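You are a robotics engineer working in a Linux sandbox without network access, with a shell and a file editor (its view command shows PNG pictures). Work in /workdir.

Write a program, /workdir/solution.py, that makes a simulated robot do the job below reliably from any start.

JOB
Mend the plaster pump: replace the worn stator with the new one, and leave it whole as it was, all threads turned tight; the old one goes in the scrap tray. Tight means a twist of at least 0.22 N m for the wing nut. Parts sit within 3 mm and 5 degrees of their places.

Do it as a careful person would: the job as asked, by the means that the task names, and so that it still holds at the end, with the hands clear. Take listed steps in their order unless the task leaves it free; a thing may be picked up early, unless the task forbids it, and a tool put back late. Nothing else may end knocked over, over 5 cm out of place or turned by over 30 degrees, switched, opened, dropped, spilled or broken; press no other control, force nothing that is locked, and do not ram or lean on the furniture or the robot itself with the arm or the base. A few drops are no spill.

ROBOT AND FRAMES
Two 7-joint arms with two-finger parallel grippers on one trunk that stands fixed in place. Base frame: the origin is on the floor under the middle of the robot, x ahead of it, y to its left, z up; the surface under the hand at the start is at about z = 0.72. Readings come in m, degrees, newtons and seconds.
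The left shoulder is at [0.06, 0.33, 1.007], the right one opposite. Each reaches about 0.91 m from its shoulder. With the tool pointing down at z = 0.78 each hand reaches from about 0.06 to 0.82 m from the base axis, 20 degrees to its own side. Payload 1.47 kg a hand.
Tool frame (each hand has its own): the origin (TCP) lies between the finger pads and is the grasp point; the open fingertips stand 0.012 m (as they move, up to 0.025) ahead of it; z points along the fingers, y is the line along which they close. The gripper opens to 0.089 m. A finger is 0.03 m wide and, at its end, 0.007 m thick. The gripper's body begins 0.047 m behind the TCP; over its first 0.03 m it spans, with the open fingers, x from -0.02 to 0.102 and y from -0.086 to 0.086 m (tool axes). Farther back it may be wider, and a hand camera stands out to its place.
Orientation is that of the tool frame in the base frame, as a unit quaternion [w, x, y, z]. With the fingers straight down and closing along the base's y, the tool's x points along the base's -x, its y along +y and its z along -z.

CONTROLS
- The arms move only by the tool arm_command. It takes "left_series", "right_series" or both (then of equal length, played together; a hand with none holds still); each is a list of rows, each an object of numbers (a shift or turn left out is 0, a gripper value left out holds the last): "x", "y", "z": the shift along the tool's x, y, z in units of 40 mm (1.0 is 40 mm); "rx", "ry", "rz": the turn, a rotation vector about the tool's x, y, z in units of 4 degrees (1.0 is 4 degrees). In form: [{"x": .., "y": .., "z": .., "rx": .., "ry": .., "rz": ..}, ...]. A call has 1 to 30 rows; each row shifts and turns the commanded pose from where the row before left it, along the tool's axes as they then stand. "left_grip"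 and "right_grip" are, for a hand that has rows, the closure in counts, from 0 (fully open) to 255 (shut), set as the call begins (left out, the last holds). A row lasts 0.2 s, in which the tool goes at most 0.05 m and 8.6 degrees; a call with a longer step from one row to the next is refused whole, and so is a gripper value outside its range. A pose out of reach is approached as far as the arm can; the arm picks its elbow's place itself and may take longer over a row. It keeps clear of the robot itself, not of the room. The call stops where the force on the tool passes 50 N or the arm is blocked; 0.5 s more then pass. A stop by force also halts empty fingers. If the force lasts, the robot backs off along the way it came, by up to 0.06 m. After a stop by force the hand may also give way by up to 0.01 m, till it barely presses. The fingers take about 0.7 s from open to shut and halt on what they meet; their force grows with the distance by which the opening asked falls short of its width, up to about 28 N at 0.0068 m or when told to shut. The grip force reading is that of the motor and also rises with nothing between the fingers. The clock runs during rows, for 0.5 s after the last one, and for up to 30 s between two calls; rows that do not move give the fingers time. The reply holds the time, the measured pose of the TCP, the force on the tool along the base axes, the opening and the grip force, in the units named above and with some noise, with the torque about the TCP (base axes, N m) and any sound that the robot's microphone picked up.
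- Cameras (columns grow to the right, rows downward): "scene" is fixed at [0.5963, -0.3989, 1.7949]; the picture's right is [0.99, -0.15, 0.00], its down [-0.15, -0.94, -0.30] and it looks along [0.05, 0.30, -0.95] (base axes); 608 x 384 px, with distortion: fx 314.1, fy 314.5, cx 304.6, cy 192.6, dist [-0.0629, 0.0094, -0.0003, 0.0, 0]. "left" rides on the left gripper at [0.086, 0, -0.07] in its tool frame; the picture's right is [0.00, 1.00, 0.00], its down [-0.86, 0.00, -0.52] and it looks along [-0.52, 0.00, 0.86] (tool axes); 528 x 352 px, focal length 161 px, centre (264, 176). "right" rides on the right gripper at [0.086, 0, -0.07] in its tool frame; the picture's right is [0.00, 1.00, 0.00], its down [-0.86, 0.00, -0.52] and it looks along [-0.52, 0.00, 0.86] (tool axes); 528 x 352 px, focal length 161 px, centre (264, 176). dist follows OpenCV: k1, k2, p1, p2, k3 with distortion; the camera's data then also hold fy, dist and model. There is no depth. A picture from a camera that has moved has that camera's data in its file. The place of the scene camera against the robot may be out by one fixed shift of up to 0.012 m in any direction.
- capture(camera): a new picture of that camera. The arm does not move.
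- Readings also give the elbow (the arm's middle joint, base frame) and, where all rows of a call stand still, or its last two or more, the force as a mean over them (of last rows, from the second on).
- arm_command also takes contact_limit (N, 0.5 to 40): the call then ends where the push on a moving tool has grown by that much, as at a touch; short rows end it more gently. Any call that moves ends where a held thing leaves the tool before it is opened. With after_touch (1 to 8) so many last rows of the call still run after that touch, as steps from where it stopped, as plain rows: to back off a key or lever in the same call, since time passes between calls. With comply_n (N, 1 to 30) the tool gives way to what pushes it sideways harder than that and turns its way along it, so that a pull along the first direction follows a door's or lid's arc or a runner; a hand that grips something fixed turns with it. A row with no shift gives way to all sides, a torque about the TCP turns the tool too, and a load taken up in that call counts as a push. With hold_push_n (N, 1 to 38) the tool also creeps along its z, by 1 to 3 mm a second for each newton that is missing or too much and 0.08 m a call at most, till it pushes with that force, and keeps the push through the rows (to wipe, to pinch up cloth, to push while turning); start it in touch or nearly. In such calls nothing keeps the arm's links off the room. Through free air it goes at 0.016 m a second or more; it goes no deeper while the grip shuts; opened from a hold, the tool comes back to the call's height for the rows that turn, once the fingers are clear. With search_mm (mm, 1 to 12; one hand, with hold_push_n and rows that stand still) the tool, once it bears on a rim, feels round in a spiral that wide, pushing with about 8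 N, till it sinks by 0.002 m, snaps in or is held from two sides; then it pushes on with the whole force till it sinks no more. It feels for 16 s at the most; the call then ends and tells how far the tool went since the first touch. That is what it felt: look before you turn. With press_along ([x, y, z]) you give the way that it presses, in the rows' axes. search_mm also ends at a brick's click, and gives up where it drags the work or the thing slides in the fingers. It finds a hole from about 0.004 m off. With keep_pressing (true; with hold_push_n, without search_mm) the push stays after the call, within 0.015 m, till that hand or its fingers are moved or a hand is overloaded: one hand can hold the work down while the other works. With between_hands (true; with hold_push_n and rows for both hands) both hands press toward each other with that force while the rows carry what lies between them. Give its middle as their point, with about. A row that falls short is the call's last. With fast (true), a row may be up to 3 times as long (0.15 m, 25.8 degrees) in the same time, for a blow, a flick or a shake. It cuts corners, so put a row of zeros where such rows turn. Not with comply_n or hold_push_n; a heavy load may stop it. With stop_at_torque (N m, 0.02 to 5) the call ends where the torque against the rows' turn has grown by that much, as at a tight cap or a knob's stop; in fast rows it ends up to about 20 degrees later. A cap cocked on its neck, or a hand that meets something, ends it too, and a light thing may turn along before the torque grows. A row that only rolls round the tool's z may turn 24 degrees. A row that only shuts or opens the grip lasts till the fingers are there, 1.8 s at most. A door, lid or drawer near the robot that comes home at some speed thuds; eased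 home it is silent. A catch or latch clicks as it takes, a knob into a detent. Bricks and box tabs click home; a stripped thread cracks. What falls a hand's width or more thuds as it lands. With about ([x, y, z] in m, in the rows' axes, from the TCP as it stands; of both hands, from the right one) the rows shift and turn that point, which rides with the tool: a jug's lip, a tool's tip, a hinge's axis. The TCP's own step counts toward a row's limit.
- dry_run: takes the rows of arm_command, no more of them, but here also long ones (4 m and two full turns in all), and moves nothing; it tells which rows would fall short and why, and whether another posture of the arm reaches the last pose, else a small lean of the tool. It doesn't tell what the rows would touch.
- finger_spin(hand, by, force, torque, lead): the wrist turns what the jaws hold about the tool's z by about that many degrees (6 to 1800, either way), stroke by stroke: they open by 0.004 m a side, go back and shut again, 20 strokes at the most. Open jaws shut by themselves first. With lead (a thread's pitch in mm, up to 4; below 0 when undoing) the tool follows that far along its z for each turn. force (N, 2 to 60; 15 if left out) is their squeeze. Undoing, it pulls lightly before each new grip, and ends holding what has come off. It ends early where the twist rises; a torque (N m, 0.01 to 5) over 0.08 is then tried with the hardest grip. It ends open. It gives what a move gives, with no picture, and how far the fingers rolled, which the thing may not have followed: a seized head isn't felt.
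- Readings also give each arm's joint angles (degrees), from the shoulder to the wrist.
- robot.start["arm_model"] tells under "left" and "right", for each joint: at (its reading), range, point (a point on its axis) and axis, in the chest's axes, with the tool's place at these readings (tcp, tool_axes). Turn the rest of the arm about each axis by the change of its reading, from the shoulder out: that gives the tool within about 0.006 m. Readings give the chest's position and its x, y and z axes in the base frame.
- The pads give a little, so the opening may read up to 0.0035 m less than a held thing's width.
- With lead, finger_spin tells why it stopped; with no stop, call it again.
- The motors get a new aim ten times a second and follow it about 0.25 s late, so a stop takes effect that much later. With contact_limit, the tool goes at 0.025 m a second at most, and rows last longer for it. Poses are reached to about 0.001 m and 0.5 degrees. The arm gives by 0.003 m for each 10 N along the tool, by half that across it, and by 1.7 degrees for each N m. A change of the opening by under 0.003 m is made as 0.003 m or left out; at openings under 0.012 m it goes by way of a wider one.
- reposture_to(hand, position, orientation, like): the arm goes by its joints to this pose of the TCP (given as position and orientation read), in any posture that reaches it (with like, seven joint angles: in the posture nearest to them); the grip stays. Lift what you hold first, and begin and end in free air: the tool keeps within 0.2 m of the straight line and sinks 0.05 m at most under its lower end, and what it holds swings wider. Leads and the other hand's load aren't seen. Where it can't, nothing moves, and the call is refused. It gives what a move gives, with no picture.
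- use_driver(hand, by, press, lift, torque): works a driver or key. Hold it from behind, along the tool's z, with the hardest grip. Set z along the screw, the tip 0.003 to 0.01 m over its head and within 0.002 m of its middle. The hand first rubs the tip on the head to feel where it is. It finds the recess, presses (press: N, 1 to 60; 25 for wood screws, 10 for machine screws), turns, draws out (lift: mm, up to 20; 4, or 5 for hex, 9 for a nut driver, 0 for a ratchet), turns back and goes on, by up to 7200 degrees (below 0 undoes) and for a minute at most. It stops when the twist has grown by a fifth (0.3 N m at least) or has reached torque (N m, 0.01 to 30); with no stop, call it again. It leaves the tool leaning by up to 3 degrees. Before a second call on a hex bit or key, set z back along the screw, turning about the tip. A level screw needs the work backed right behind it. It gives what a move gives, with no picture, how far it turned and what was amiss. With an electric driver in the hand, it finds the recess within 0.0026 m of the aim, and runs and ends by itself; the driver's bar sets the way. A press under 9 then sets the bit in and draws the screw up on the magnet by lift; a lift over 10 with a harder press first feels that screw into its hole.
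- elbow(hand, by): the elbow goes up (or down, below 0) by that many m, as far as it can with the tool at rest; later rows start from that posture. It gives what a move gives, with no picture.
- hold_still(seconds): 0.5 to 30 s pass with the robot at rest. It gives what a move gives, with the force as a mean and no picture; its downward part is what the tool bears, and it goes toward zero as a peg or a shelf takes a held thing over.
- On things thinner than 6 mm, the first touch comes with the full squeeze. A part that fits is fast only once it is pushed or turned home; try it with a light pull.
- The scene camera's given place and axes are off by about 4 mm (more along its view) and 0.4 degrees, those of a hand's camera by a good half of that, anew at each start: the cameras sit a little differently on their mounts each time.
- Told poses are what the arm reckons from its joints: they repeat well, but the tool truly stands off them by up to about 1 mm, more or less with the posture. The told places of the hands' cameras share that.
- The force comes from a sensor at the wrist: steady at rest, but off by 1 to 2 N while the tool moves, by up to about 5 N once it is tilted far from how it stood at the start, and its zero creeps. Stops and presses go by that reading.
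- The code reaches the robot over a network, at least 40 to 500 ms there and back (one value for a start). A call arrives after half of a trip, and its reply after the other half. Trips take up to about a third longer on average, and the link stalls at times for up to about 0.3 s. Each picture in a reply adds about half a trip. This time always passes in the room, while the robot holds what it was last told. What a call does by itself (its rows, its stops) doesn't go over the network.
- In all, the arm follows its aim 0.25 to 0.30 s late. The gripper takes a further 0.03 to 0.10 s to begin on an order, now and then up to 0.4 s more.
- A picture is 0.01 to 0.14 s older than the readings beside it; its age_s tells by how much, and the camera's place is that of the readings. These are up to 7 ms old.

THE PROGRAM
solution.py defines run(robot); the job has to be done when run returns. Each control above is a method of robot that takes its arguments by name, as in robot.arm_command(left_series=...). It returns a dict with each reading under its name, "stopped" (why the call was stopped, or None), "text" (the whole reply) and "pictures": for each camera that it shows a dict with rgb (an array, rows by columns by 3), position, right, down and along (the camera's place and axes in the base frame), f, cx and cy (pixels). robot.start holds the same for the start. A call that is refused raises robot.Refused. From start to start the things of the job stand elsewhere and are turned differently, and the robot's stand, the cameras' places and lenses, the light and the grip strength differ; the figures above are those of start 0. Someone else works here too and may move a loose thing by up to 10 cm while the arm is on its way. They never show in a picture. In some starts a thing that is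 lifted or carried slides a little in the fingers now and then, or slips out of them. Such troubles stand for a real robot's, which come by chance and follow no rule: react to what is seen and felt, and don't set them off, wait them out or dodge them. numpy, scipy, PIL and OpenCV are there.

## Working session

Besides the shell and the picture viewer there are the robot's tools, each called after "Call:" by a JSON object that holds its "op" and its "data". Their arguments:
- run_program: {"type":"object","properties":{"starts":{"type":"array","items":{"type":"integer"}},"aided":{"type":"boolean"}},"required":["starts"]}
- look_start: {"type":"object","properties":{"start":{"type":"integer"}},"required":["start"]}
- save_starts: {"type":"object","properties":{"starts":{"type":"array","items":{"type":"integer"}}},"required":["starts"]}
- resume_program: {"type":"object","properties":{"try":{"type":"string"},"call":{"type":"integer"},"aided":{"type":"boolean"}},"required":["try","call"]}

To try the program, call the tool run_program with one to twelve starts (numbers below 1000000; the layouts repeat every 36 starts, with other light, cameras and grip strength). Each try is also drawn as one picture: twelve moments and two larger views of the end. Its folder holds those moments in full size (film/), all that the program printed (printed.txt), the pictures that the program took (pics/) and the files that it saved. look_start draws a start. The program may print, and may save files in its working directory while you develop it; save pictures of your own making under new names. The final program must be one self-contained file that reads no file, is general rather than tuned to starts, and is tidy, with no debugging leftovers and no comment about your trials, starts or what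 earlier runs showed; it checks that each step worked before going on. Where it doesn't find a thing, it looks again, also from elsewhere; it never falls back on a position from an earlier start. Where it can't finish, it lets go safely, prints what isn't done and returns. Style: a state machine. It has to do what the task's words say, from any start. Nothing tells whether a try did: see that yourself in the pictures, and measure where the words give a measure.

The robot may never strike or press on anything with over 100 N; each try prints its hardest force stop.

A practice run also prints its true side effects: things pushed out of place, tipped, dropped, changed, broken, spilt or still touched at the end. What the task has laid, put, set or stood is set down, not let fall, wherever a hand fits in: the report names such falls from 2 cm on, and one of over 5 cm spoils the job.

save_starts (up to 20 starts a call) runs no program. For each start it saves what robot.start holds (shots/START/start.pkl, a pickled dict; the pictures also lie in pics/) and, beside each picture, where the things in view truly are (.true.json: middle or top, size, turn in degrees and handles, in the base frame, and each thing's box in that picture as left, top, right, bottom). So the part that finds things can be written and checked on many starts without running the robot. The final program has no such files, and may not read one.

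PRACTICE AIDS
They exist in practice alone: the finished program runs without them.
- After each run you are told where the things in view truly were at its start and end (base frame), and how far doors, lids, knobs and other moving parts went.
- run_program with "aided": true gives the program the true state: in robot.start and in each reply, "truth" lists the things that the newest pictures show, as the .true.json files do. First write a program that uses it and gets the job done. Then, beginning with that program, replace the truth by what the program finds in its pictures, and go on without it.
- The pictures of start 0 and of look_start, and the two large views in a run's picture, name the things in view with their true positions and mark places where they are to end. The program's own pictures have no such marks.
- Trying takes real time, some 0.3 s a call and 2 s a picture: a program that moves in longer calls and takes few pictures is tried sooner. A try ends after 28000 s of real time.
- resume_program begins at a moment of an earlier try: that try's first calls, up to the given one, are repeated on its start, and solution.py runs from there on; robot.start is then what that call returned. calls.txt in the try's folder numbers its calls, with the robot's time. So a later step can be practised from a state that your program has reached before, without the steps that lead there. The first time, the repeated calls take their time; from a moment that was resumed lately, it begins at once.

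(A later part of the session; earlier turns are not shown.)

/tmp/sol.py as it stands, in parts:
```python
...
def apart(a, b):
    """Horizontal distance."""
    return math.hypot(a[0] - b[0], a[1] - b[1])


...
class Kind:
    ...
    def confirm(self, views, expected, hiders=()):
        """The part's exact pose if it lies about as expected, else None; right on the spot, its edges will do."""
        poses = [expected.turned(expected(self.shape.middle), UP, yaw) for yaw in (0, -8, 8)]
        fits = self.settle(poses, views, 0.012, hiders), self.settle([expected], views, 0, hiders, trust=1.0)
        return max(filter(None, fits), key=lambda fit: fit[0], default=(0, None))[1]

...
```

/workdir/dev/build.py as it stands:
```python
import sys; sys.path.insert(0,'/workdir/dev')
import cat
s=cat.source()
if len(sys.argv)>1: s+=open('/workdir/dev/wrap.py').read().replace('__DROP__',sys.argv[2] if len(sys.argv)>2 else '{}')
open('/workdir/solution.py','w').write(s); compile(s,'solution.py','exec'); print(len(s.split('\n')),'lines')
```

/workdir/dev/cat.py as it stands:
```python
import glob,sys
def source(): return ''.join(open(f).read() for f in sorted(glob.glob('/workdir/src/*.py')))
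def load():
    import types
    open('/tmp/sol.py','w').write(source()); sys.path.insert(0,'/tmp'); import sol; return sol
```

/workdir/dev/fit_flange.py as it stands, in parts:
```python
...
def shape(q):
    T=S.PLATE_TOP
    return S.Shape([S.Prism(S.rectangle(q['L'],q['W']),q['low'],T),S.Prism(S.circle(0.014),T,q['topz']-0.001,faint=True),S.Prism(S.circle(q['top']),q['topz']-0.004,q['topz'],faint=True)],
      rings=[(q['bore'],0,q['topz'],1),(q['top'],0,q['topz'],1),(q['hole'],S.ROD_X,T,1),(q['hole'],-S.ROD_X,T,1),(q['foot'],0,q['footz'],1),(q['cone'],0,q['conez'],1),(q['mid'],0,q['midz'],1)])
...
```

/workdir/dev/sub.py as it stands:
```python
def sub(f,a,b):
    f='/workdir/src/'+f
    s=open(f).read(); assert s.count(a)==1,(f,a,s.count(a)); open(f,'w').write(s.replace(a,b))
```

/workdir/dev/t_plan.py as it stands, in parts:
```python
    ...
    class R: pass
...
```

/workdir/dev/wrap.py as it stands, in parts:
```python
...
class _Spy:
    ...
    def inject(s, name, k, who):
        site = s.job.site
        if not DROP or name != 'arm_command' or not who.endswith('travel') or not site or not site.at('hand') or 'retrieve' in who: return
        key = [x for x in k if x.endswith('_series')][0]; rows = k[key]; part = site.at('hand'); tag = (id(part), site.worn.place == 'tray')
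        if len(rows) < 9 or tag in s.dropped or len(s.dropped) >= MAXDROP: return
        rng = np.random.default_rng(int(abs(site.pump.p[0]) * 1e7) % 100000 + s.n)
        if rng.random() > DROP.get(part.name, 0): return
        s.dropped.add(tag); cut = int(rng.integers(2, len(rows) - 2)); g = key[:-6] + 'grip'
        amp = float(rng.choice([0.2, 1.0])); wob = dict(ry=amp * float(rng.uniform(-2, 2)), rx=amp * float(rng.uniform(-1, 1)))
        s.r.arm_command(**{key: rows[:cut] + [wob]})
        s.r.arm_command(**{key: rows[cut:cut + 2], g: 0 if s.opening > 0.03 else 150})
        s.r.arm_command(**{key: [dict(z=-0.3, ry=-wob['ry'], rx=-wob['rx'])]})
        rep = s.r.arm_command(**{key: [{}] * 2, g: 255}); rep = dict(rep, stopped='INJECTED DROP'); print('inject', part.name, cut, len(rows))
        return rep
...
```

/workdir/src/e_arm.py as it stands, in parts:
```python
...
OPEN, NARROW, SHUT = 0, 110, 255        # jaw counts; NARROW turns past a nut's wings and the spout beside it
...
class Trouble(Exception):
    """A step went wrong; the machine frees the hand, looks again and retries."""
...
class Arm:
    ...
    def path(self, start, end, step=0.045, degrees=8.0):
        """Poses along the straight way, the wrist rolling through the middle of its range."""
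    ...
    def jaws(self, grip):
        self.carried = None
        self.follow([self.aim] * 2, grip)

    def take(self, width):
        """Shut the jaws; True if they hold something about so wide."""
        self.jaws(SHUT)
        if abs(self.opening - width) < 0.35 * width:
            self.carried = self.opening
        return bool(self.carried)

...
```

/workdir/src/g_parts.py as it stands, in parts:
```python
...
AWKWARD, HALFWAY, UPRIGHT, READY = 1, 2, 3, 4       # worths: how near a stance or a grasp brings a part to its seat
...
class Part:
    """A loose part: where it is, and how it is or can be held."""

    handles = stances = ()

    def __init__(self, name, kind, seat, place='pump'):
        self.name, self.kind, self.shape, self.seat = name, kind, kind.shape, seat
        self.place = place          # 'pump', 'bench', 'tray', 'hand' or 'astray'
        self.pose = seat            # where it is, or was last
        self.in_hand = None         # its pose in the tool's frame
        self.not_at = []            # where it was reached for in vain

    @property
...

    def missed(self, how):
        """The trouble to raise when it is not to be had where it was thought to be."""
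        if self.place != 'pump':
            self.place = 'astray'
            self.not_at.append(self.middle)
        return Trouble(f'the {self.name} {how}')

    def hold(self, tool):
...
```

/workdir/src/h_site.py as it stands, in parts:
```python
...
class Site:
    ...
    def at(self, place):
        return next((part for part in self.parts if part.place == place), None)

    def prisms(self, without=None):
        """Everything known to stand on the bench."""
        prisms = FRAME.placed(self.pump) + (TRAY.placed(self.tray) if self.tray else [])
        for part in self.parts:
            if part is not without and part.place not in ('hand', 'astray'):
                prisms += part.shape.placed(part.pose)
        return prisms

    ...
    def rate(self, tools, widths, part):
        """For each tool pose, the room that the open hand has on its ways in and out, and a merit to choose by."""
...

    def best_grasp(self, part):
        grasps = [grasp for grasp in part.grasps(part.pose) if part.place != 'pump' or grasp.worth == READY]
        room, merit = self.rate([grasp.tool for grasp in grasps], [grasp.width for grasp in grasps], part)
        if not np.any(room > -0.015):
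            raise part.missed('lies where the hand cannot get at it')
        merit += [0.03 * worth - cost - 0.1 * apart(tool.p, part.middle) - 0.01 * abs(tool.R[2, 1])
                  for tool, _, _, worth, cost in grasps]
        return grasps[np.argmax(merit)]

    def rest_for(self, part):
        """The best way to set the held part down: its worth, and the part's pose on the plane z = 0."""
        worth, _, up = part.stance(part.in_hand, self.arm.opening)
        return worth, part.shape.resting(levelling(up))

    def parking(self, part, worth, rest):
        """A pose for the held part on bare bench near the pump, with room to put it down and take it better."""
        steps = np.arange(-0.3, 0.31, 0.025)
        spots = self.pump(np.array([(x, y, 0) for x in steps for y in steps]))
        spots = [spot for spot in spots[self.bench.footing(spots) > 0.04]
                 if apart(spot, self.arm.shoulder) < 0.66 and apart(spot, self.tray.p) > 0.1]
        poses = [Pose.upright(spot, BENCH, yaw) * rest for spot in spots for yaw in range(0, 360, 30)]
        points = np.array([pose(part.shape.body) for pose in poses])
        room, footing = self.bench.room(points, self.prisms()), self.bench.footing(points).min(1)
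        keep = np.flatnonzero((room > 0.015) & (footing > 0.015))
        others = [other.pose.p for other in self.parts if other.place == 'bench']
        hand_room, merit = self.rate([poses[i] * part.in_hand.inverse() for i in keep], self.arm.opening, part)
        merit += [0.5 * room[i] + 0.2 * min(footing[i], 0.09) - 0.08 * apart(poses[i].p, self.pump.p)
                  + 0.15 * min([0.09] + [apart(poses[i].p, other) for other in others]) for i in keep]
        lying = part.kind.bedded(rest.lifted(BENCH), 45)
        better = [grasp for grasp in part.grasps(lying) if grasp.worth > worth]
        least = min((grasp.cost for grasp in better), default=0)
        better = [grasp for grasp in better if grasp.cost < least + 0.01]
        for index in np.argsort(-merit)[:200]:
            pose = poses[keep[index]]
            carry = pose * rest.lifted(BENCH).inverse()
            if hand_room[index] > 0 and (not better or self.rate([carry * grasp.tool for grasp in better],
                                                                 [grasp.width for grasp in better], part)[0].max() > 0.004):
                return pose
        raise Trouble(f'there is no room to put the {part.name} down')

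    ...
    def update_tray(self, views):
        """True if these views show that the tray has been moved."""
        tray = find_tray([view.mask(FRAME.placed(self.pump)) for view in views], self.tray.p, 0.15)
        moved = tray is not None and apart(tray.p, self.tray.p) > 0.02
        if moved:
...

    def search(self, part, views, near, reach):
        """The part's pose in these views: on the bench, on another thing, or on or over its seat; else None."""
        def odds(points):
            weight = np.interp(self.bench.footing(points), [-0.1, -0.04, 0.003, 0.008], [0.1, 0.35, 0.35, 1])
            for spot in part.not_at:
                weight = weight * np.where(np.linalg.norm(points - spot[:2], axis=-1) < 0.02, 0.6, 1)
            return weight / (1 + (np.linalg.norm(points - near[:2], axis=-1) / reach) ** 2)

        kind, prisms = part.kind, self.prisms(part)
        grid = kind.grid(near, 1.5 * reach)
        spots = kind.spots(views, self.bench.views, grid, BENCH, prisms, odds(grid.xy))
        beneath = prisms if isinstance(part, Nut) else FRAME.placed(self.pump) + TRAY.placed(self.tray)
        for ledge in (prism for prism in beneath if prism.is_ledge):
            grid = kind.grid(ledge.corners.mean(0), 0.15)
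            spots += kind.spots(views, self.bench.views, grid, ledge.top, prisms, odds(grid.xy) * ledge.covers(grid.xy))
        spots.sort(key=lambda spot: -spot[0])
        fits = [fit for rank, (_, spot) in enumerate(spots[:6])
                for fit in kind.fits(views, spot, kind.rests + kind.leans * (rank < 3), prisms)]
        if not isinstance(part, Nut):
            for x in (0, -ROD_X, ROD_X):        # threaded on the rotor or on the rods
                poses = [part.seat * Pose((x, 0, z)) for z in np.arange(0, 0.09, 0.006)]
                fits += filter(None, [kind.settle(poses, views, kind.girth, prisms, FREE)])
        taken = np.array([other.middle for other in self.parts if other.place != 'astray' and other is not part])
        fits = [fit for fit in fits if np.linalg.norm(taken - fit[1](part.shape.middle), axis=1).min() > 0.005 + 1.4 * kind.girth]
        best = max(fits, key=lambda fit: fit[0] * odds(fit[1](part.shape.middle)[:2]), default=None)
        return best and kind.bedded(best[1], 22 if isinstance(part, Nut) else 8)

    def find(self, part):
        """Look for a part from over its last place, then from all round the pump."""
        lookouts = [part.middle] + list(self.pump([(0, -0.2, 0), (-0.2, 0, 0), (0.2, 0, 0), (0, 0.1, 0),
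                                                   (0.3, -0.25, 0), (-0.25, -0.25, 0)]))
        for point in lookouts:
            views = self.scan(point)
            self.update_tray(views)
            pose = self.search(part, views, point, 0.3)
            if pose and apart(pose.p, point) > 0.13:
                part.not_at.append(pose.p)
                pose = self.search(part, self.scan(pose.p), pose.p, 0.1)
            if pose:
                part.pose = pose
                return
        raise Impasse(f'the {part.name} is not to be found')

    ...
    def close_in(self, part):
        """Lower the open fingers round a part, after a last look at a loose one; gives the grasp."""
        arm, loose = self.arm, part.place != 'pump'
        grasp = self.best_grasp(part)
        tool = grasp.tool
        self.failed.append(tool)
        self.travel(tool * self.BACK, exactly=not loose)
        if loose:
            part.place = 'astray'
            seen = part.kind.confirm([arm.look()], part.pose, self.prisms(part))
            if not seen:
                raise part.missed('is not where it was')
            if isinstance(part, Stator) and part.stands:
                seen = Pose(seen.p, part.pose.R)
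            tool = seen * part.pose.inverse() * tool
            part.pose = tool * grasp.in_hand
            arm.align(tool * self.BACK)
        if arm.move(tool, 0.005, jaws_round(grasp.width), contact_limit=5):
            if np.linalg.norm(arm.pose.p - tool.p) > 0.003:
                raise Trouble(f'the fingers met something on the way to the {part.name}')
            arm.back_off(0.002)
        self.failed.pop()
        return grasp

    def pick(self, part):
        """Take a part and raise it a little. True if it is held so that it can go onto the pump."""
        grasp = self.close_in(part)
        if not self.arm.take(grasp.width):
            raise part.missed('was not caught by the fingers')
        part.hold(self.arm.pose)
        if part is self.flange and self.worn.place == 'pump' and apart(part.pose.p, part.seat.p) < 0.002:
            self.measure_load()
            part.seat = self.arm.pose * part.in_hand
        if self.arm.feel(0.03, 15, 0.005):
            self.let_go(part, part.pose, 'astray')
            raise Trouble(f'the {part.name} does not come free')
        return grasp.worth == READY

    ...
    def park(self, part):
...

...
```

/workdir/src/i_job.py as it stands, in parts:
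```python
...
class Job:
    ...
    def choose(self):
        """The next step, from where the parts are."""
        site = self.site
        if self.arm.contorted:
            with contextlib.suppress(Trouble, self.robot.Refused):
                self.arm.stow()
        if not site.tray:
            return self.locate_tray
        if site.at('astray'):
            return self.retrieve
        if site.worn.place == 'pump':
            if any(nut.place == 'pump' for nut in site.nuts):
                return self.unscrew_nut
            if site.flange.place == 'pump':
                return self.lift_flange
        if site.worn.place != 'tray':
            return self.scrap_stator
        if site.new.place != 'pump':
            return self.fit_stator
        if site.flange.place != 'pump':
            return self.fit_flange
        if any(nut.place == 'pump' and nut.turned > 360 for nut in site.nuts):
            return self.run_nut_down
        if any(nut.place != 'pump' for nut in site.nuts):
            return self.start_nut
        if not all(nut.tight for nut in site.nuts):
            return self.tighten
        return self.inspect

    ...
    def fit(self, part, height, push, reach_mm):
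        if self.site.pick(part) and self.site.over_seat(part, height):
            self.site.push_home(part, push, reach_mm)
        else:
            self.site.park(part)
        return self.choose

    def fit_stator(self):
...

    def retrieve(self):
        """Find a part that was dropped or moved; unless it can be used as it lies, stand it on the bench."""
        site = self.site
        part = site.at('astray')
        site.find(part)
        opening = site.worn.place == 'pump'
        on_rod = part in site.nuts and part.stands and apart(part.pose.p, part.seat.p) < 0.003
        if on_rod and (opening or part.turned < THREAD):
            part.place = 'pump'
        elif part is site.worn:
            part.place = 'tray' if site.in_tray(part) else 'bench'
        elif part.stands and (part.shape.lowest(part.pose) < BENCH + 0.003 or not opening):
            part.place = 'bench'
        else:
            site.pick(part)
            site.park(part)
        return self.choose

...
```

```bash
cd /workdir && cp -r src dev/src_v32 && cat dev/sub.py && cat dev/t_search.py && cat dev/t_gr.py && cat dev/rl.py
```

```text
def sub(f,a,b):
    f='/workdir/src/'+f
    s=open(f).read(); assert s.count(a)==1,(f,a,s.count(a)); open(f,'w').write(s.replace(a,b))
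import sys; sys.path.insert(0,'/workdir/dev')
from rl import *
N={'flange':'outlet flange'}
def case(run,n0):
    ns=[x for x in scans(run) if x[0]>=n0][0]
    s=site_of(run,ns[0]); part=s.at('astray') or s.worn
    V=[pv(run,n) for n in ns]; s.bench=bench_of(run)
    T={tuple(t['centre']):t for v in V for t in tru(v,N.get(part.name,part.name))}
    return ns,s,part,V,T
def one(run,n0,show=None):
    ns,s,part,V,T=case(run,n0); k=part.kind
    near=np.mean([v.camera.p for v in V],0); t0=time.time(); old=s.tray; mv=s.update_tray(V)
    p=s.search(part,V,near,0.3); pr=s.prisms(part); res='none'; dt=time.time()-t0
    if p:
        m=S.refine(k.shape,p,V,S.FREE,pr,reaches=(1.5,))[1]; s2=S.sweep(k.shape,[p],V,0,0.0015,pr,blur=0.7)[0][0]
        res='%s m%.2f s%.2f p%.2f tilt%.0f err%.0f'%(p(k.shape.middle).round(3),m,s2,k.painted(p,V,pr),np.degrees(np.arccos(np.clip(p.R[2,2],-1,1))),1e3*min([np.linalg.norm(p(k.shape.middle)-c) for c in T]+[9]))
    print(run,ns[0],part.name,near[:2].round(2),[(t['centre'],t['tilt']) for t in T.values()],'->',res,'tray moved %.0f'%(1e3*S.apart(old.p,s.tray.p)) if mv else '','%.0fs'%dt,[('%.2f'%w,round(q[2]-0.72,3).item(),int(1e3*min(S.apart(q,c) for c in list(T)+[(9,9)]))) for w,q in []] if '-v' in sys.argv else '',flush=True)
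    if show is not None:
        for v in V:
            if p: show.append(draw(v,[(k.shape,p)],hiders=pr,size=260,pad=25))
            elif T: show.append(draw(v,[(k.shape,S.Pose(np.array(list(T)[0])-k.shape.middle))],size=260,pad=35,hiders=k.shape.placed(S.Pose(np.array(list(T)[0])-k.shape.middle+(0,0,0.02)))))
    return p
if __name__=='__main__':
    ims=[]
    for a in [a for a in sys.argv[1:] if ':' in a]:
        r,n=a.split(':'); one(r if '_' in r else '019_start'+r,int(n),ims)
    cv2.imwrite('/tmp/a.png',grid(ims,6))
from t_plan import *
for a in sys.argv[1:]:
    run,n=a.split(':'); s=mk(run,int(n)); part=s.at('astray'); v=pv(run,int(n))
    print(a,part.name,s.pump.inverse()(part.middle).round(3),'yaw %.0f tilt %.0f'%(part.pose.yaw,np.degrees(np.arccos(part.pose.R[2,2]))),[(t['centre'],t['yaw'],t['tilt']) for t in tru(v,N.get(part.name,part.name))])
    G=part.grasps(part.pose); room,merit=s.rate([g.tool for g in G],[g.width for g in G],part)
    merit+=[0.03*g.worth-g.cost-0.1*S.apart(g.tool.p,part.middle)-0.01*abs(g.tool.R[2,1]) for g in G]
    print(len(G),np.isfinite(room).sum())
    for i in np.argsort(-merit)[:8]:
        g=G[i]; f,b=S.hand_points(S.released(g.width)); print('  w%.3f worth %d cost %.3f h%.0f lean %.0f room %.0f merit %.3f'%(g.width,g.worth,g.cost,S.wrap(S.heading_of(g.tool)),g.tool.lean,room[i]*1e3,merit[i]),'bench room %.0f %.0f'%(1e3*s.bench.room(g.tool(f),[]),1e3*s.bench.room(g.tool(b),[])))
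import sys; sys.path.insert(0,'/workdir/dev')
from t_fit import *
def pv(run,n,mount=True):
    r=pickle.load(open(f'/workdir/runs/{run}/p{n:03d}.pkl','rb')); c,p=list(r['pictures'].items())[0]; p=dict(p,rgb=cv2.imdecode(p['rgb'],1))
    op=r['opening']+(0.012 if 'measure' in r['who'] else 0)
    v=S.View(p,None if c=='scene' else op,r['mount'] if mount and c!='scene' else None); v.truth=r['truth']; v.who=r['who']; return v
def bgr(v): return v.rgb[:,:,::-1].astype(np.uint8)
def tru(v,name): return [t for t in v.truth if t['name']==name]
def site_of(run,n):
    r=pickle.load(open(f'/workdir/runs/{run}/p{n:03d}.pkl','rb'))['site']
    class A: pass
    s=S.Site(A(),S.Pose(*r['pump'])); s.tray=r['tray'] and S.Pose(*r['tray'])
    for part,(pl,p,R,ih) in zip(s.parts,r['parts']):
        part.place=pl; part.pose=S.Pose(p,R); part.in_hand=ih and S.Pose(*ih)
    return s
import glob
def pics(run):
    out=[]
    for f in sorted(glob.glob(f'/workdir/runs/{run}/p[0-9]*.pkl')): out.append((int(f.split('/')[-1][1:-4]),pickle.load(open(f,'rb'))['who']))
    return sorted(out)
_B={}
def bench_of(run):
    if run not in _B:
        P=pics(run); ns=[n for n,w in P if w.startswith(('find_pump','survey'))][-6:]; nxt=[n for n,w in P if n>ns[-1]][0]
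        s=site_of(run,nxt); s0=S.Site(s.arm,s.pump); s0.tray=s.tray; s0.new.pose,s0.new.place=s.new.pose,s.new.place
        m=pickle.load(open(f'/workdir/runs/{run}/p{nxt:03d}.pkl','rb'))['mount']; V=[pv(run,n) for n in ns]
        for v in V: v.remount(m)
        _B[run]=S.Bench(V,s.pump.p,s0.prisms(),s0.new.shape.placed(s0.new.pose)+[q for n in s0.nuts for q in S.Shape([S.Prism(S.circle(0.02),0,0.023)]).placed(n.seat)])
    return _B[run]
def scans(run):
    ns=[n for n,w in pics(run) if 'scan' in w]; return [ns[i:i+3] for i in range(0,len(ns)-2,3)]
```

```bash
cd /workdir/dev && cat > /tmp/e1.py <<'EOF'
import sys; sys.path.insert(0,'/workdir/dev')
from sub import sub
sub('g_parts.py', """self.place = place          # 'pump', 'bench', 'tray', 'hand' or 'astray'""",
 """self.place = place          # 'pump', 'bench', 'tray', 'hand', 'fallen' or 'astray'""")
sub('g_parts.py', '''    def missed(self, how):
        """The trouble to raise when it is not to be had where it was thought to be."""
        if self.place != 'pump':
            self.place = 'astray'
            self.not_at.append(self.middle)
        return Trouble(f'the {self.name} {how}')
''', '''    def lose(self):
        self.place = 'astray'
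        self.not_at.append(self.middle)

    def missed(self, how):
        """The trouble to raise when it is not to be had where it was thought to be."""
        if self.place != 'pump':
            self.lose()
        return (Impasse if len(self.not_at) > self.MOST_MISSES else Trouble)(f'the {self.name} {how}')
''')
sub('g_parts.py', '''    handles = stances = ()
''', '''    MOST_MISSES = 10
    handles = stances = ()
''')
sub('e_arm.py', '''    def take(self, width):
        """Shut the jaws; True if they hold something about so wide."""
        self.jaws(SHUT)
        if abs(self.opening - width) < 0.35 * width:
''', '''    def take(self, width=None):
        """Shut the jaws; True if they hold something, and if a width is given, something about so wide."""
        self.jaws(SHUT)
        if self.grips and (width is None or abs(self.opening - width) < 0.35 * width):
''')
sub('h_site.py', "if not self.arm.take(grasp.width):", "if not self.arm.take(grasp.width if grasp.worth >= UPRIGHT else None):")
sub('h_site.py', '''    def best_grasp(self, part):
        grasps = [grasp for grasp in part.grasps(part.pose) if part.place != 'pump' or grasp.worth == READY]
        room, merit = self.rate([grasp.tool for grasp in grasps], [grasp.width for grasp in grasps], part)
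        if not np.any(room > -0.015):
            raise part.missed('lies where the hand cannot get at it')
        merit += [0.03 * worth - cost - 0.1 * apart(tool.p, part.middle) - 0.01 * abs(tool.R[2, 1])
                  for tool, _, _, worth, cost in grasps]
        return grasps[np.argmax(merit)]
''', '''    def best_grasp(self, part):
        """The best way to take a part, and the room that the hand has then."""
        grasps = [grasp for grasp in part.grasps(part.pose) if part.place != 'pump' or grasp.worth == READY]
        room, merit = self.rate([grasp.tool for grasp in grasps], [grasp.width for grasp in grasps], part)
        merit += [0.03 * worth - cost - 0.1 * apart(tool.p, part.middle) - 0.01 * abs(tool.R[2, 1])
                  for tool, _, _, worth, cost in grasps]
        return max(zip(merit, grasps, room), key=lambda choice: choice[0], default=(0, None, -np.inf))[1:]

    def in_the_way(self, part):
        """A loose neighbour that has to be moved before the hand has room at a part, or None."""
        room = self.best_grasp(part)[1]
        for other in sorted(self.parts, key=lambda other: apart(other.middle, part.middle)):
            if room < 0 and other is not part and other.place != 'pump' and apart(other.middle, part.middle) < 0.15:
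                place, other.place = other.place, 'hand'
                gain = self.best_grasp(part)[1] - room
                other.place = place
                if gain > 0.003 and self.best_grasp(other)[1] > max(room, -0.005):
                    return other
        return None
''')
sub('h_site.py', '''        grasp = self.best_grasp(part)
        tool = grasp.tool
''', '''        grasp, room = self.best_grasp(part)
        if room < -0.015:
            raise part.missed('lies where the hand cannot get at it')
        tool = grasp.tool
''')
sub('h_site.py', '''                 if apart(spot, self.arm.shoulder) < 0.66 and apart(spot, self.tray.p) > 0.1]
''', '''                 if apart(spot, self.arm.shoulder) < 0.66 and apart(spot, self.tray.p) > 0.1
                 and all(apart(spot, other.middle) > 0.15 for other in self.parts if other.place == 'fallen')]
''')
sub('h_site.py', '''        taken = np.array([other.middle for other in self.parts if other.place != 'astray' and other is not part])
        fits = [fit for fit in fits if np.linalg.norm(taken - fit[1](part.shape.middle), axis=1).min() > 0.005 + 1.4 * kind.girth]
''', '''        for other in self.parts:
            if other is not part and other.place != 'astray' and isinstance(other, Nut) <= isinstance(part, Nut):
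                least = 0.005 + 1.4 * kind.girth
                fits = [fit for fit in fits if np.linalg.norm(other.middle - fit[1](part.shape.middle)) > least]
''')
sub('h_site.py', '''            self.update_tray(views)
            pose = self.search(part, views, point, 0.3)
''', '''            self.update_tray(views)
            self.check_neighbours(views, point)
            pose = self.search(part, views, point, 0.3)
''')
sub('h_site.py', '''    def search(self, part''', '''    def check_neighbours(self, views, point):
        """Whatever moved one part may have moved those near it, too."""
        for part in (self.flange, self.new):
            if part.place == 'bench' and not part.not_at and apart(part.middle, point) < 0.2:
                if not part.kind.confirm(views, part.pose, self.prisms(part)):
                    part.lose()

    def search(self, part''')
sub('i_job.py', '''            return self.retrieve
''', '''            return self.look_for_part
        if site.at('fallen'):
            return self.stand_up
''')
sub('i_job.py', '''    def retrieve(self):
        """Find a part that was dropped or moved; unless it can be used as it lies, stand it on the bench."""
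''', '''    def look_for_part(self):
        """Find a part that was dropped or moved, and see whether it can be used as it lies."""
''')
sub('i_job.py', '''        else:
            site.pick(part)
            site.park(part)
        return self.choose

    def give_up''', '''        else:
            part.place = 'fallen'
        return self.choose

    def stand_up(self):
        """Stand a fallen part on the bench, or as nearly as one grasp allows; first move what is in the way."""
        site = self.site
        part = site.at('fallen')
        part = site.in_the_way(part) or part
        site.pick(part)
        site.park(part)
        return self.choose

    def give_up''')
EOF
python3 /tmp/e1.py && sed -i "s/'retrieve' in who/'stand_up' in who/" wrap.py && cat t_plan.py && cat t_conf.py
```

```text
from t_search import *
import copy
def mk(run,n):
    s=site_of(run,n); s.bench=bench_of(run)
    class R: pass
    r=R(); r.start=pickle.load(open(f'/workdir/runs/{run}/start.pkl','rb')); s.arm=S.Arm(r,'left' if s.pump.p[1]>0 else 'right'); return s
def do(s,part,tag='',steps=4):
    for _ in range(steps):
        t0=time.time(); s.failed=[]
        try: g=s.best_grasp(part)
        except S.Trouble as e: print(tag,part.name,e); return
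        room=s.rate([g.tool],[g.width],part)[0][0]; ih=g.tool.inverse()*part.pose
        txt='%s %s tilt %.0f: w %.3f worth %.2f lean %.0f roll %.0f room %.0f tcp %s'%(tag,part.name,np.degrees(np.arccos(np.clip(part.pose.R[2,2],-1,1))),g.width,g.worth,g.tool.lean,s.arm.roll_of(g.tool),room*1e3,(ih.inverse().p*1e3).round().astype(int))
        if g.worth==S.READY and _>0: print(txt,'%.1fs'%(time.time()-t0)); return
        part.hold(g.tool); s.arm.opening=g.width; w,rest=s.rest_for(part)
        try: p=s.parking(part,w,rest)
        except S.Trouble as e: print(txt,e); return
        tool=p*part.in_hand.inverse()
        print(txt,'-> %.2f at'%w,np.round(s.pump.inverse()(p.p),2)[:2],'tilt %.0f lean %.0f side %.0f roll %.0f %.1fs'%(np.degrees(np.arccos(np.clip(p.R[2,2],-1,1))),tool.lean,np.degrees(np.arcsin(tool.R[2,1])),s.arm.roll_of(tool),time.time()-t0),flush=True)
        part.pose=part.kind.bedded(p,45); part.place='bench'
        if g.worth==S.READY: return
if __name__=='__main__':
    for run in sys.argv[1:]:
        s=mk(run,[n for n,w in pics(run) if not w.startswith(('find_pump','survey'))][0])
        for part in s.nuts+[s.flange,s.worn]: part.place='pump'; part.pose=part.seat if part not in s.nuts else part.seat*S.Pose((0,0,0),S.turn('z',40))
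        for part in s.nuts+[s.flange,s.worn,s.new]: do(s,part,'nominal')
        s.worn.place='astray'
        for part,rots in ((s.nuts[0],[S.turn('x',90),S.turn('x',180)]),(s.flange,[S.turn('x',111),S.turn('x',180)]),(s.new,[S.turn('y',90)]),(s.worn,[S.turn('y',90)])):
            for rot in rots:
                for yaw in (0,100,220):
                    s2=copy.deepcopy(s); p2=s2.parts[s.parts.index(part)]
                    p2.pose=S.Pose.upright(part.middle,0.72,yaw)*part.shape.resting(rot); p2.place='astray'; do(s2,p2,'y%d'%yaw,1 if part is s.worn else 4)
import sys; sys.path.insert(0,'/workdir/dev')
from rl import *
N={'flange':'outlet flange'}
ims=[]
for a in sys.argv[1:]:
    run,n=a.split(':'); n=int(n); s=site_of(run,n); v=pv(run,n); part=s.at('astray'); k=part.kind; pr=s.prisms(part)
    T=[t for t in tru(v,N.get(part.name,part.name))]; T=min(T,key=lambda t:np.linalg.norm(np.array(t['centre'])-part.middle),default=None)
    p=k.confirm([v],part.pose,pr)
    q,m=S.refine(k.shape,part.pose,[v],S.LEVEL,pr)
    print(a,part.name,'belief',part.middle.round(3),'yaw %.0f tilt %.0f'%(part.pose.yaw,np.degrees(np.arccos(np.clip(part.pose.R[2,2],-1,1)))),'truth',T and (T['centre'],T['yaw'],T['tilt']),'->',p and (p(k.shape.middle).round(3),round(p.yaw)),'m%.2f s%.2f p%.2f'%(m,S.sweep(k.shape,[q],[v],0,0.0015,pr,blur=0.7)[0][0],k.painted(q,[v],pr)))
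    ims.append(draw(v,[(k.shape,p or part.pose)],hiders=pr,size=300,pad=25))
    ims.append(draw(v,[(k.shape,p or part.pose)],hiders=[S.Prism(S.circle(0.05),-0.0,0.05,S.Pose(v.camera.p+0.1*(part.middle-v.camera.p)-(0,0,0.025)))],size=300,pad=25))
cv2.imwrite('/tmp/a.png',grid(ims,6))
```

```bash
cd /workdir/dev && export OMP_NUM_THREADS=1 && sed -i 's/try: g=s.best_grasp(part)/try: g=s.best_grasp(part)[0]/' t_plan.py && sed -i 's/old=s.tray; mv=s.update_tray(V)/old=s.tray; mv=s.update_tray(V); before=[q.place for q in s.parts]; s.check_neighbours(V,near); lost=[q.name for q,b in zip(s.parts,before) if q.place!=b]; lost and print("   lost",lost)/' t_search.py && python3 t_search.py 022_start35:101 022_start35:108 022_start35:115; ls ../runs | tail -20
```

```text
   lost ['new stator']
022_start35 101 flange [ 0.64 -0.22] [([0.603, -0.221, 0.744], 111)] -> [ 0.603 -0.221  0.745] m0.88 s0.48 p1.00 tilt111 err1  30s 
   lost ['new stator']
022_start35 108 flange [ 0.52 -0.28] [([0.603, -0.221, 0.744], 111)] -> [ 0.603 -0.221  0.745] m0.86 s0.46 p1.00 tilt111 err1  29s 
022_start35 115 flange [ 0.51 -0.  ] [([0.603, -0.221, 0.744], 111)] -> none  26s 
020_start22
020_start24
020_start25
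020_start26
021_start25
021_start26
021_start27
021_start28
021_start29
021_start30
021_start31
021_start32
022_start33
022_start34
022_start35
022_start36
022_start37
022_start38
022_start39
022_start40
```

```bash
cd /workdir && python3 dev/build.py dev
```

```text
1899 lines
```

Call:
{"op": "run_program", "data": {"starts": [100,101,102,103,104,105,106,107,108,109,110,111], "aided": true}}

```text
start 100: the program ran to its end; ended at 793 s after 309 calls; force stops 0; side effects: none; picture: runs/023_start100/film.png
truly, at the start (base frame, m): new stator middle [0.75, -0.298, 0.77], turned 27.0 degrees; outlet flange middle [0.658, -0.141, 0.869], turned -45.0 degrees; wing nut middle [0.617, -0.1, 0.867], turned -45.0 degrees; wing nut middle [0.699, -0.182, 0.867], turned -45.0 degrees; worn stator middle [0.658, -0.141, 0.796], turned -45.0 degrees; worm scrap top [0.497, -0.027, 0.724], turned -41.0 degrees; scrap tray middle [0.497, -0.027, 0.737], turned -41.0 degrees
truly, at the end (base frame, m): new stator middle [0.657, -0.141, 0.796], turned -7.0 degrees; outlet flange middle [0.658, -0.141, 0.869], turned -45.0 degrees; wing nut middle [0.617, -0.1, 0.867], turned 62.0 degrees; wing nut middle [0.699, -0.182, 0.867], turned 74.0 degrees; worn stator middle [0.496, -0.025, 0.774], turned 45.0 degrees; worm scrap top [0.497, -0.027, 0.724], turned -41.0 degrees; caulking gun trigger middle [0.405, 0.616, 0.845], turned to -0.0 degrees (shut 0.0, open 24.0)
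truly, parts that move: caulking gun trigger turns from 0 (shut) to 24 (open) degrees: -0 at the start, -0 to -0 on the way, -0 at the end
[264 t711] nut tightened to 0.49 N m
[281 t738] nut tightened to 0.37 N m
[289 t751] nut tightened to 0.65 N m
[297 t765] nut tightened to 0.40 N m
[309 t793] the pump is mended
calls 309 pics 24 clock 792.8 real 1088

start 101: the program ran to its end; ended at 860 s after 340 calls; force stops 0; side effects: none; picture: runs/023_start101/film.png
truly, at the start (base frame, m): new stator middle [0.59, -0.264, 0.77], turned 130.0 degrees; outlet flange middle [0.658, -0.141, 0.869], turned -45.0 degrees; wing nut middle [0.617, -0.1, 0.867], turned -45.0 degrees; wing nut middle [0.699, -0.182, 0.867], turned -45.0 degrees; worn stator middle [0.658, -0.141, 0.796], turned -45.0 degrees; worm scrap top [0.441, -0.071, 0.724], turned -40.0 degrees; scrap tray middle [0.441, -0.071, 0.737], turned -40.0 degrees
truly, at the end (base frame, m): new stator middle [0.658, -0.142, 0.796], turned 161.0 degrees; outlet flange middle [0.657, -0.141, 0.869], turned -45.0 degrees; wing nut middle [0.617, -0.1, 0.867], turned 69.0 degrees; wing nut middle [0.699, -0.182, 0.867], turned 71.0 degrees; worn stator middle [0.439, -0.07, 0.774], turned -15.0 degrees; worm scrap top [0.441, -0.071, 0.724], turned -40.0 degrees
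truly, parts that move: caulking gun trigger turns from 0 (shut) to 24 (open) degrees: -0 at the start, -0 to -0 on the way, -0 at the end
[144 t356] fit_flange: the part slipped in the fingers
[162 t418] fit_flange: the flange is not where it was
[293 t781] nut tightened to 0.33 N m
[306 t800] nut tightened to 0.34 N m
[314 t813] nut tightened to 0.46 N m
[328 t834] nut tightened to 0.42 N m
[340 t860] the pump is mended
calls 340 pics 34 clock 859.9 real 1213

start 102: the program ran to its end; ended at 783 s after 318 calls; force stops 0; side effects: none; picture: runs/023_start102/film.png
truly, at the start (base frame, m): new stator middle [0.713, -0.001, 0.77], turned 52.0 degrees; outlet flange middle [0.658, -0.141, 0.869], turned -45.0 degrees; wing nut middle [0.617, -0.1, 0.867], turned -45.0 degrees; wing nut middle [0.699, -0.182, 0.867], turned -45.0 degrees; worn stator middle [0.658, -0.141, 0.796], turned -45.0 degrees; worm scrap top [0.478, 0.001, 0.724], turned -50.0 degrees; scrap tray middle [0.478, 0.001, 0.737], turned -50.0 degrees
truly, at the end (base frame, m): new stator middle [0.657, -0.141, 0.796], turned -15.0 degrees; outlet flange middle [0.659, -0.141, 0.869], turned -45.0 degrees; wing nut middle [0.617, -0.1, 0.867], turned 71.0 degrees; wing nut middle [0.699, -0.182, 0.867], turned 76.0 degrees; worn stator middle [0.476, 0.004, 0.774], turned 45.0 degrees; worm scrap top [0.478, 0.001, 0.724], turned -50.0 degrees
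[160 t379] start_nut: the part slipped out of the fingers
[276 t711] nut tightened to 0.33 N m
[289 t730] nut tightened to 0.33 N m
[297 t743] nut tightened to 0.35 N m
[306 t757] nut tightened to 0.36 N m
[318 t782] the pump is mended
calls 318 pics 29 clock 782.5 real 1098

start 103: the program ran to its end; ended at 735 s after 301 calls; force stops 0; side effects: none; picture: runs/023_start103/film.png
truly, at the start (base frame, m): new stator middle [0.768, 0.107, 0.77], turned -67.0 degrees; outlet flange middle [0.615, 0.215, 0.869], turned 0.0 degrees; wing nut middle [0.557, 0.215, 0.867], turned 0.0 degrees; wing nut middle [0.673, 0.215, 0.867], turned 0.0 degrees; worn stator middle [0.615, 0.215, 0.796], turned 0.0 degrees; worm scrap top [0.408, 0.228, 0.724], turned 7.0 degrees; scrap tray middle [0.408, 0.228, 0.737], turned 7.0 degrees
truly, at the end (base frame, m): new stator middle [0.614, 0.215, 0.796], turned -65.0 degrees; outlet flange middle [0.615, 0.215, 0.869], turned 1.0 degrees; wing nut middle [0.557, 0.215, 0.867], turned 40.0 degrees; wing nut middle [0.673, 0.215, 0.867], turned 47.0 degrees; worn stator middle [0.407, 0.229, 0.774], turned -45.0 degrees; worm scrap top [0.408, 0.228, 0.724], turned 7.0 degrees
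[254 t656] nut tightened to 0.33 N m
[269 t680] nut tightened to 0.34 N m
[277 t693] nut tightened to 0.42 N m
[289 t711] nut tightened to 0.36 N m
[301 t735] the pump is mended
calls 301 pics 25 clock 735.1 real 989

start 104: the program ran to its end; ended at 901 s after 341 calls; force stops 0; side effects: none; picture: runs/023_start104/film.png
truly, at the start (base frame, m): new stator middle [0.652, 0.305, 0.77], turned 162.0 degrees; outlet flange middle [0.615, 0.415, 0.869], turned 0.0 degrees; wing nut middle [0.557, 0.415, 0.867], turned 0.0 degrees; wing nut middle [0.673, 0.415, 0.867], turned 0.0 degrees; worn stator middle [0.615, 0.415, 0.796], turned 0.0 degrees; worm scrap top [0.376, 0.454, 0.724], turned -2.0 degrees; scrap tray middle [0.376, 0.454, 0.737], turned -2.0 degrees
truly, at the end (base frame, m): new stator middle [0.615, 0.415, 0.796], turned -138.0 degrees; outlet flange middle [0.616, 0.415, 0.869], turned 0.0 degrees; wing nut middle [0.557, 0.415, 0.867], turned 55.0 degrees; wing nut middle [0.673, 0.415, 0.867], turned 64.0 degrees; worn stator middle [0.373, 0.453, 0.774], turned 45.0 degrees; worm scrap top [0.376, 0.454, 0.724], turned -2.0 degrees
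[98 t286] lift_flange: the part slipped in the fingers
[99 t287] recover: the part slipped out of the fingers
[224 t603] start_nut: the part slipped out of the fingers
[296 t822] nut tightened to 0.35 N m
[313 t848] nut tightened to 0.41 N m
[321 t862] nut tightened to 0.41 N m
[329 t875] nut tightened to 0.47 N m
[341 t901] the pump is mended
calls 341 pics 33 clock 901.4 real 1197

start 105: the program ran to its end; ended at 843 s after 318 calls; force stops 0; side effects: none; picture: runs/023_start105/film.png
truly, at the start (base frame, m): new stator middle [0.547, -0.189, 0.77], turned -141.0 degrees; outlet flange middle [0.658, -0.141, 0.869], turned -45.0 degrees; wing nut middle [0.617, -0.1, 0.867], turned -45.0 degrees; wing nut middle [0.699, -0.182, 0.867], turned -45.0 degrees; worn stator middle [0.658, -0.141, 0.796], turned -45.0 degrees; worm scrap top [0.51, 0.029, 0.724], turned -38.0 degrees; scrap tray middle [0.51, 0.029, 0.737], turned -38.0 degrees
truly, at the end (base frame, m): new stator middle [0.658, -0.141, 0.796], turned -67.0 degrees; outlet flange middle [0.657, -0.141, 0.869], turned -45.0 degrees; wing nut middle [0.617, -0.1, 0.867], turned 65.0 degrees; wing nut middle [0.699, -0.182, 0.867], turned 73.0 degrees; worn stator middle [0.507, 0.031, 0.774], turned 30.0 degrees; worm scrap top [0.51, 0.029, 0.724], turned -38.0 degrees; caulking gun trigger middle [0.405, 0.616, 0.845], turned to -0.0 degrees (shut 0.0, open 24.0)
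truly, parts that move: caulking gun trigger turns from 0 (shut) to 24 (open) degrees: -0 at the start, -0 to -0 on the way, -0 at the end
[137 t364] fit_flange: the flange is not where it was
[272 t759] nut tightened to 0.36 N m
[286 t782] nut tightened to 0.34 N m
[294 t796] nut tightened to 0.46 N m
[306 t815] nut tightened to 0.47 N m
[318 t843] the pump is mended
calls 318 pics 29 clock 842.7 real 1184

start 106: the program ran to its end; ended at 762 s after 310 calls; force stops 0; side effects: none; picture: runs/023_start106/film.png
truly, at the start (base frame, m): new stator middle [0.741, -0.07, 0.77], turned 133.0 degrees; outlet flange middle [0.658, -0.212, 0.869], turned -45.0 degrees; wing nut middle [0.617, -0.171, 0.867], turned -45.0 degrees; wing nut middle [0.699, -0.253, 0.867], turned -45.0 degrees; worn stator middle [0.658, -0.212, 0.796], turned -45.0 degrees; worm scrap top [0.436, -0.12, 0.724], turned -29.0 degrees; scrap tray middle [0.436, -0.12, 0.737], turned -29.0 degrees
truly, at the end (base frame, m): new stator middle [0.659, -0.212, 0.796], turned 74.0 degrees; outlet flange middle [0.657, -0.212, 0.869], turned -45.0 degrees; wing nut middle [0.617, -0.171, 0.867], turned 60.0 degrees; wing nut middle [0.699, -0.253, 0.867], turned 63.0 degrees; worn stator middle [0.437, -0.119, 0.774], turned -30.0 degrees; worm scrap top [0.436, -0.12, 0.724], turned -29.0 degrees; caulking gun trigger middle [0.405, 0.545, 0.845], turned to -0.0 degrees (shut 0.0, open 24.0); caulking gun middle [0.465, 0.521, 0.846], turned -45.0 degrees
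truly, parts that move: caulking gun trigger turns from 0 (shut) to 24 (open) degrees: -0 at the start, -0 to -0 on the way, -0 at the end
[261 t680] nut tightened to 0.33 N m
[278 t705] nut tightened to 0.40 N m
[286 t718] nut tightened to 0.46 N m
[298 t736] nut tightened to 0.46 N m
[310 t762] the pump is mended
calls 310 pics 25 clock 761.8 real 1055

start 107: the program ran to its end; ended at 792 s after 315 calls; force stops 0; side effects: none; picture: runs/023_start107/film.png
truly, at the start (base frame, m): new stator middle [0.568, -0.217, 0.77], turned -153.0 degrees; outlet flange middle [0.658, -0.141, 0.869], turned -45.0 degrees; wing nut middle [0.617, -0.1, 0.867], turned -45.0 degrees; wing nut middle [0.699, -0.182, 0.867], turned -45.0 degrees; worn stator middle [0.658, -0.141, 0.796], turned -45.0 degrees; worm scrap top [0.429, -0.036, 0.724], turned -44.0 degrees; scrap tray middle [0.429, -0.036, 0.737], turned -44.0 degrees
truly, at the end (base frame, m): new stator middle [0.658, -0.142, 0.796], turned -77.0 degrees; outlet flange middle [0.658, -0.142, 0.869], turned -44.0 degrees; wing nut middle [0.617, -0.1, 0.867], turned -112.0 degrees; wing nut middle [0.699, -0.182, 0.867], turned 68.0 degrees; worn stator middle [0.429, -0.031, 0.774], turned 60.0 degrees; worm scrap top [0.429, -0.036, 0.724], turned -44.0 degrees
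[263 t702] nut tightened to 0.36 N m
[275 t721] nut tightened to 0.33 N m
[283 t735] nut tightened to 0.36 N m
[303 t765] nut tightened to 0.45 N m
[315 t792] the pump is mended
calls 315 pics 25 clock 792.1 real 1093

start 108: the program ran to its end; ended at 865 s after 307 calls; force stops 0; side effects: none; picture: runs/023_start108/film.png
truly, at the start (base frame, m): new stator middle [0.683, -0.327, 0.77], turned -128.0 degrees; outlet flange middle [0.658, -0.141, 0.869], turned -45.0 degrees; wing nut middle [0.617, -0.1, 0.867], turned -45.0 degrees; wing nut middle [0.699, -0.182, 0.867], turned -45.0 degrees; worn stator middle [0.658, -0.141, 0.796], turned -45.0 degrees; worm scrap top [0.427, -0.076, 0.724], turned -58.0 degrees; scrap tray middle [0.427, -0.076, 0.737], turned -58.0 degrees
truly, at the end (base frame, m): new stator middle [0.658, -0.141, 0.796], turned -128.0 degrees; outlet flange middle [0.658, -0.141, 0.869], turned -45.0 degrees; wing nut middle [0.617, -0.1, 0.867], turned 67.0 degrees; wing nut middle [0.699, -0.182, 0.867], turned 72.0 degrees; worn stator middle [0.426, -0.075, 0.774], turned -15.0 degrees; worm scrap top [0.427, -0.076, 0.724], turned -58.0 degrees; caulking gun trigger middle [0.405, 0.616, 0.845], turned to -0.0 degrees (shut 0.0, open 24.0)
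truly, parts that move: caulking gun trigger turns from 0 (shut) to 24 (open) degrees: -0 at the start, -0 to -0 on the way, -0 at the end
[261 t771] nut tightened to 0.37 N m
[276 t798] nut tightened to 0.34 N m
[284 t813] nut tightened to 0.39 N m
[295 t834] nut tightened to 0.40 N m
[307 t865] the pump is mended
calls 307 pics 25 clock 865.1 real 1158

start 109: the program ran to its end; ended at 747 s after 308 calls; force stops 0; side effects: none; picture: runs/023_start109/film.png
truly, at the start (base frame, m): new stator middle [0.843, -0.153, 0.77], turned 152.0 degrees; outlet flange middle [0.658, -0.212, 0.869], turned -45.0 degrees; wing nut middle [0.617, -0.171, 0.867], turned -45.0 degrees; wing nut middle [0.699, -0.253, 0.867], turned -45.0 degrees; worn stator middle [0.658, -0.212, 0.796], turned -45.0 degrees; worm scrap top [0.496, -0.067, 0.724], turned -51.0 degrees; scrap tray middle [0.496, -0.067, 0.737], turned -51.0 degrees
truly, at the end (base frame, m): new stator middle [0.657, -0.212, 0.796], turned -179.0 degrees; outlet flange middle [0.658, -0.212, 0.869], turned -45.0 degrees; wing nut middle [0.617, -0.171, 0.867], turned 65.0 degrees; wing nut middle [0.699, -0.253, 0.867], turned 64.0 degrees; worn stator middle [0.494, -0.065, 0.774], turned 45.0 degrees; worm scrap top [0.496, -0.067, 0.724], turned -51.0 degrees; caulking gun trigger middle [0.405, 0.545, 0.845], turned to -0.0 degrees (shut 0.0, open 24.0); caulking gun middle [0.465, 0.521, 0.846], turned -45.0 degrees
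truly, parts that move: caulking gun trigger turns from 0 (shut) to 24 (open) degrees: -0 at the start, -0 to -0 on the way, -0 at the end
[264 t672] nut tightened to 0.36 N m
[280 t696] nut tightened to 0.39 N m
[288 t709] nut tightened to 0.43 N m
[296 t722] nut tightened to 0.43 N m
[308 t747] the pump is mended
calls 308 pics 25 clock 746.8 real 1020

start 110: the program ran to its end; ended at 719 s after 305 calls; force stops 0; side effects: none; picture: runs/023_start110/film.png
truly, at the start (base frame, m): new stator middle [0.501, 0.32, 0.77], turned 125.0 degrees; outlet flange middle [0.515, 0.465, 0.869], turned 0.0 degrees; wing nut middle [0.457, 0.465, 0.867], turned 0.0 degrees; wing nut middle [0.573, 0.465, 0.867], turned 0.0 degrees; worn stator middle [0.515, 0.465, 0.796], turned 0.0 degrees; worm scrap top [0.309, 0.39, 0.724], turned 30.0 degrees; scrap tray middle [0.309, 0.39, 0.737], turned 30.0 degrees
truly, at the end (base frame, m): new stator middle [0.515, 0.466, 0.796], turned 140.0 degrees; outlet flange middle [0.516, 0.465, 0.869], turned 0.0 degrees; wing nut middle [0.457, 0.465, 0.867], turned 59.0 degrees; wing nut middle [0.573, 0.465, 0.867], turned 74.0 degrees; worn stator middle [0.306, 0.391, 0.774], turned -75.0 degrees; worm scrap top [0.309, 0.39, 0.724], turned 30.0 degrees
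[259 t648] nut tightened to 0.40 N m
[271 t666] nut tightened to 0.37 N m
[279 t678] nut tightened to 0.50 N m
[293 t698] nut tightened to 0.37 N m
[305 t719] the pump is mended
calls 305 pics 24 clock 718.9 real 991

start 111: the program ran to its end; ended at 730 s after 308 calls; force stops 0; side effects: none; picture: runs/023_start111/film.png
truly, at the start (base frame, m): new stator middle [0.611, 0.058, 0.77], turned 16.0 degrees; outlet flange middle [0.615, 0.215, 0.869], turned 0.0 degrees; wing nut middle [0.557, 0.215, 0.867], turned 0.0 degrees; wing nut middle [0.673, 0.215, 0.867], turned 0.0 degrees; worn stator middle [0.615, 0.215, 0.796], turned 0.0 degrees; worm scrap top [0.409, 0.141, 0.724], turned -9.0 degrees; scrap tray middle [0.409, 0.141, 0.737], turned -9.0 degrees
truly, at the end (base frame, m): new stator middle [0.616, 0.215, 0.796], turned 31.0 degrees; outlet flange middle [0.614, 0.215, 0.869], turned 1.0 degrees; wing nut middle [0.557, 0.215, 0.867], turned 37.0 degrees; wing nut middle [0.673, 0.215, 0.867], turned 41.0 degrees; worn stator middle [0.409, 0.14, 0.774], turned 30.0 degrees; worm scrap top [0.409, 0.141, 0.724], turned -9.0 degrees
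[257 t650] nut tightened to 0.33 N m
[280 t681] nut tightened to 0.42 N m
[288 t694] nut tightened to 0.38 N m
[296 t706] nut tightened to 0.50 N m
[308 t730] the pump is mended
calls 308 pics 25 clock 729.5 real 1016
```

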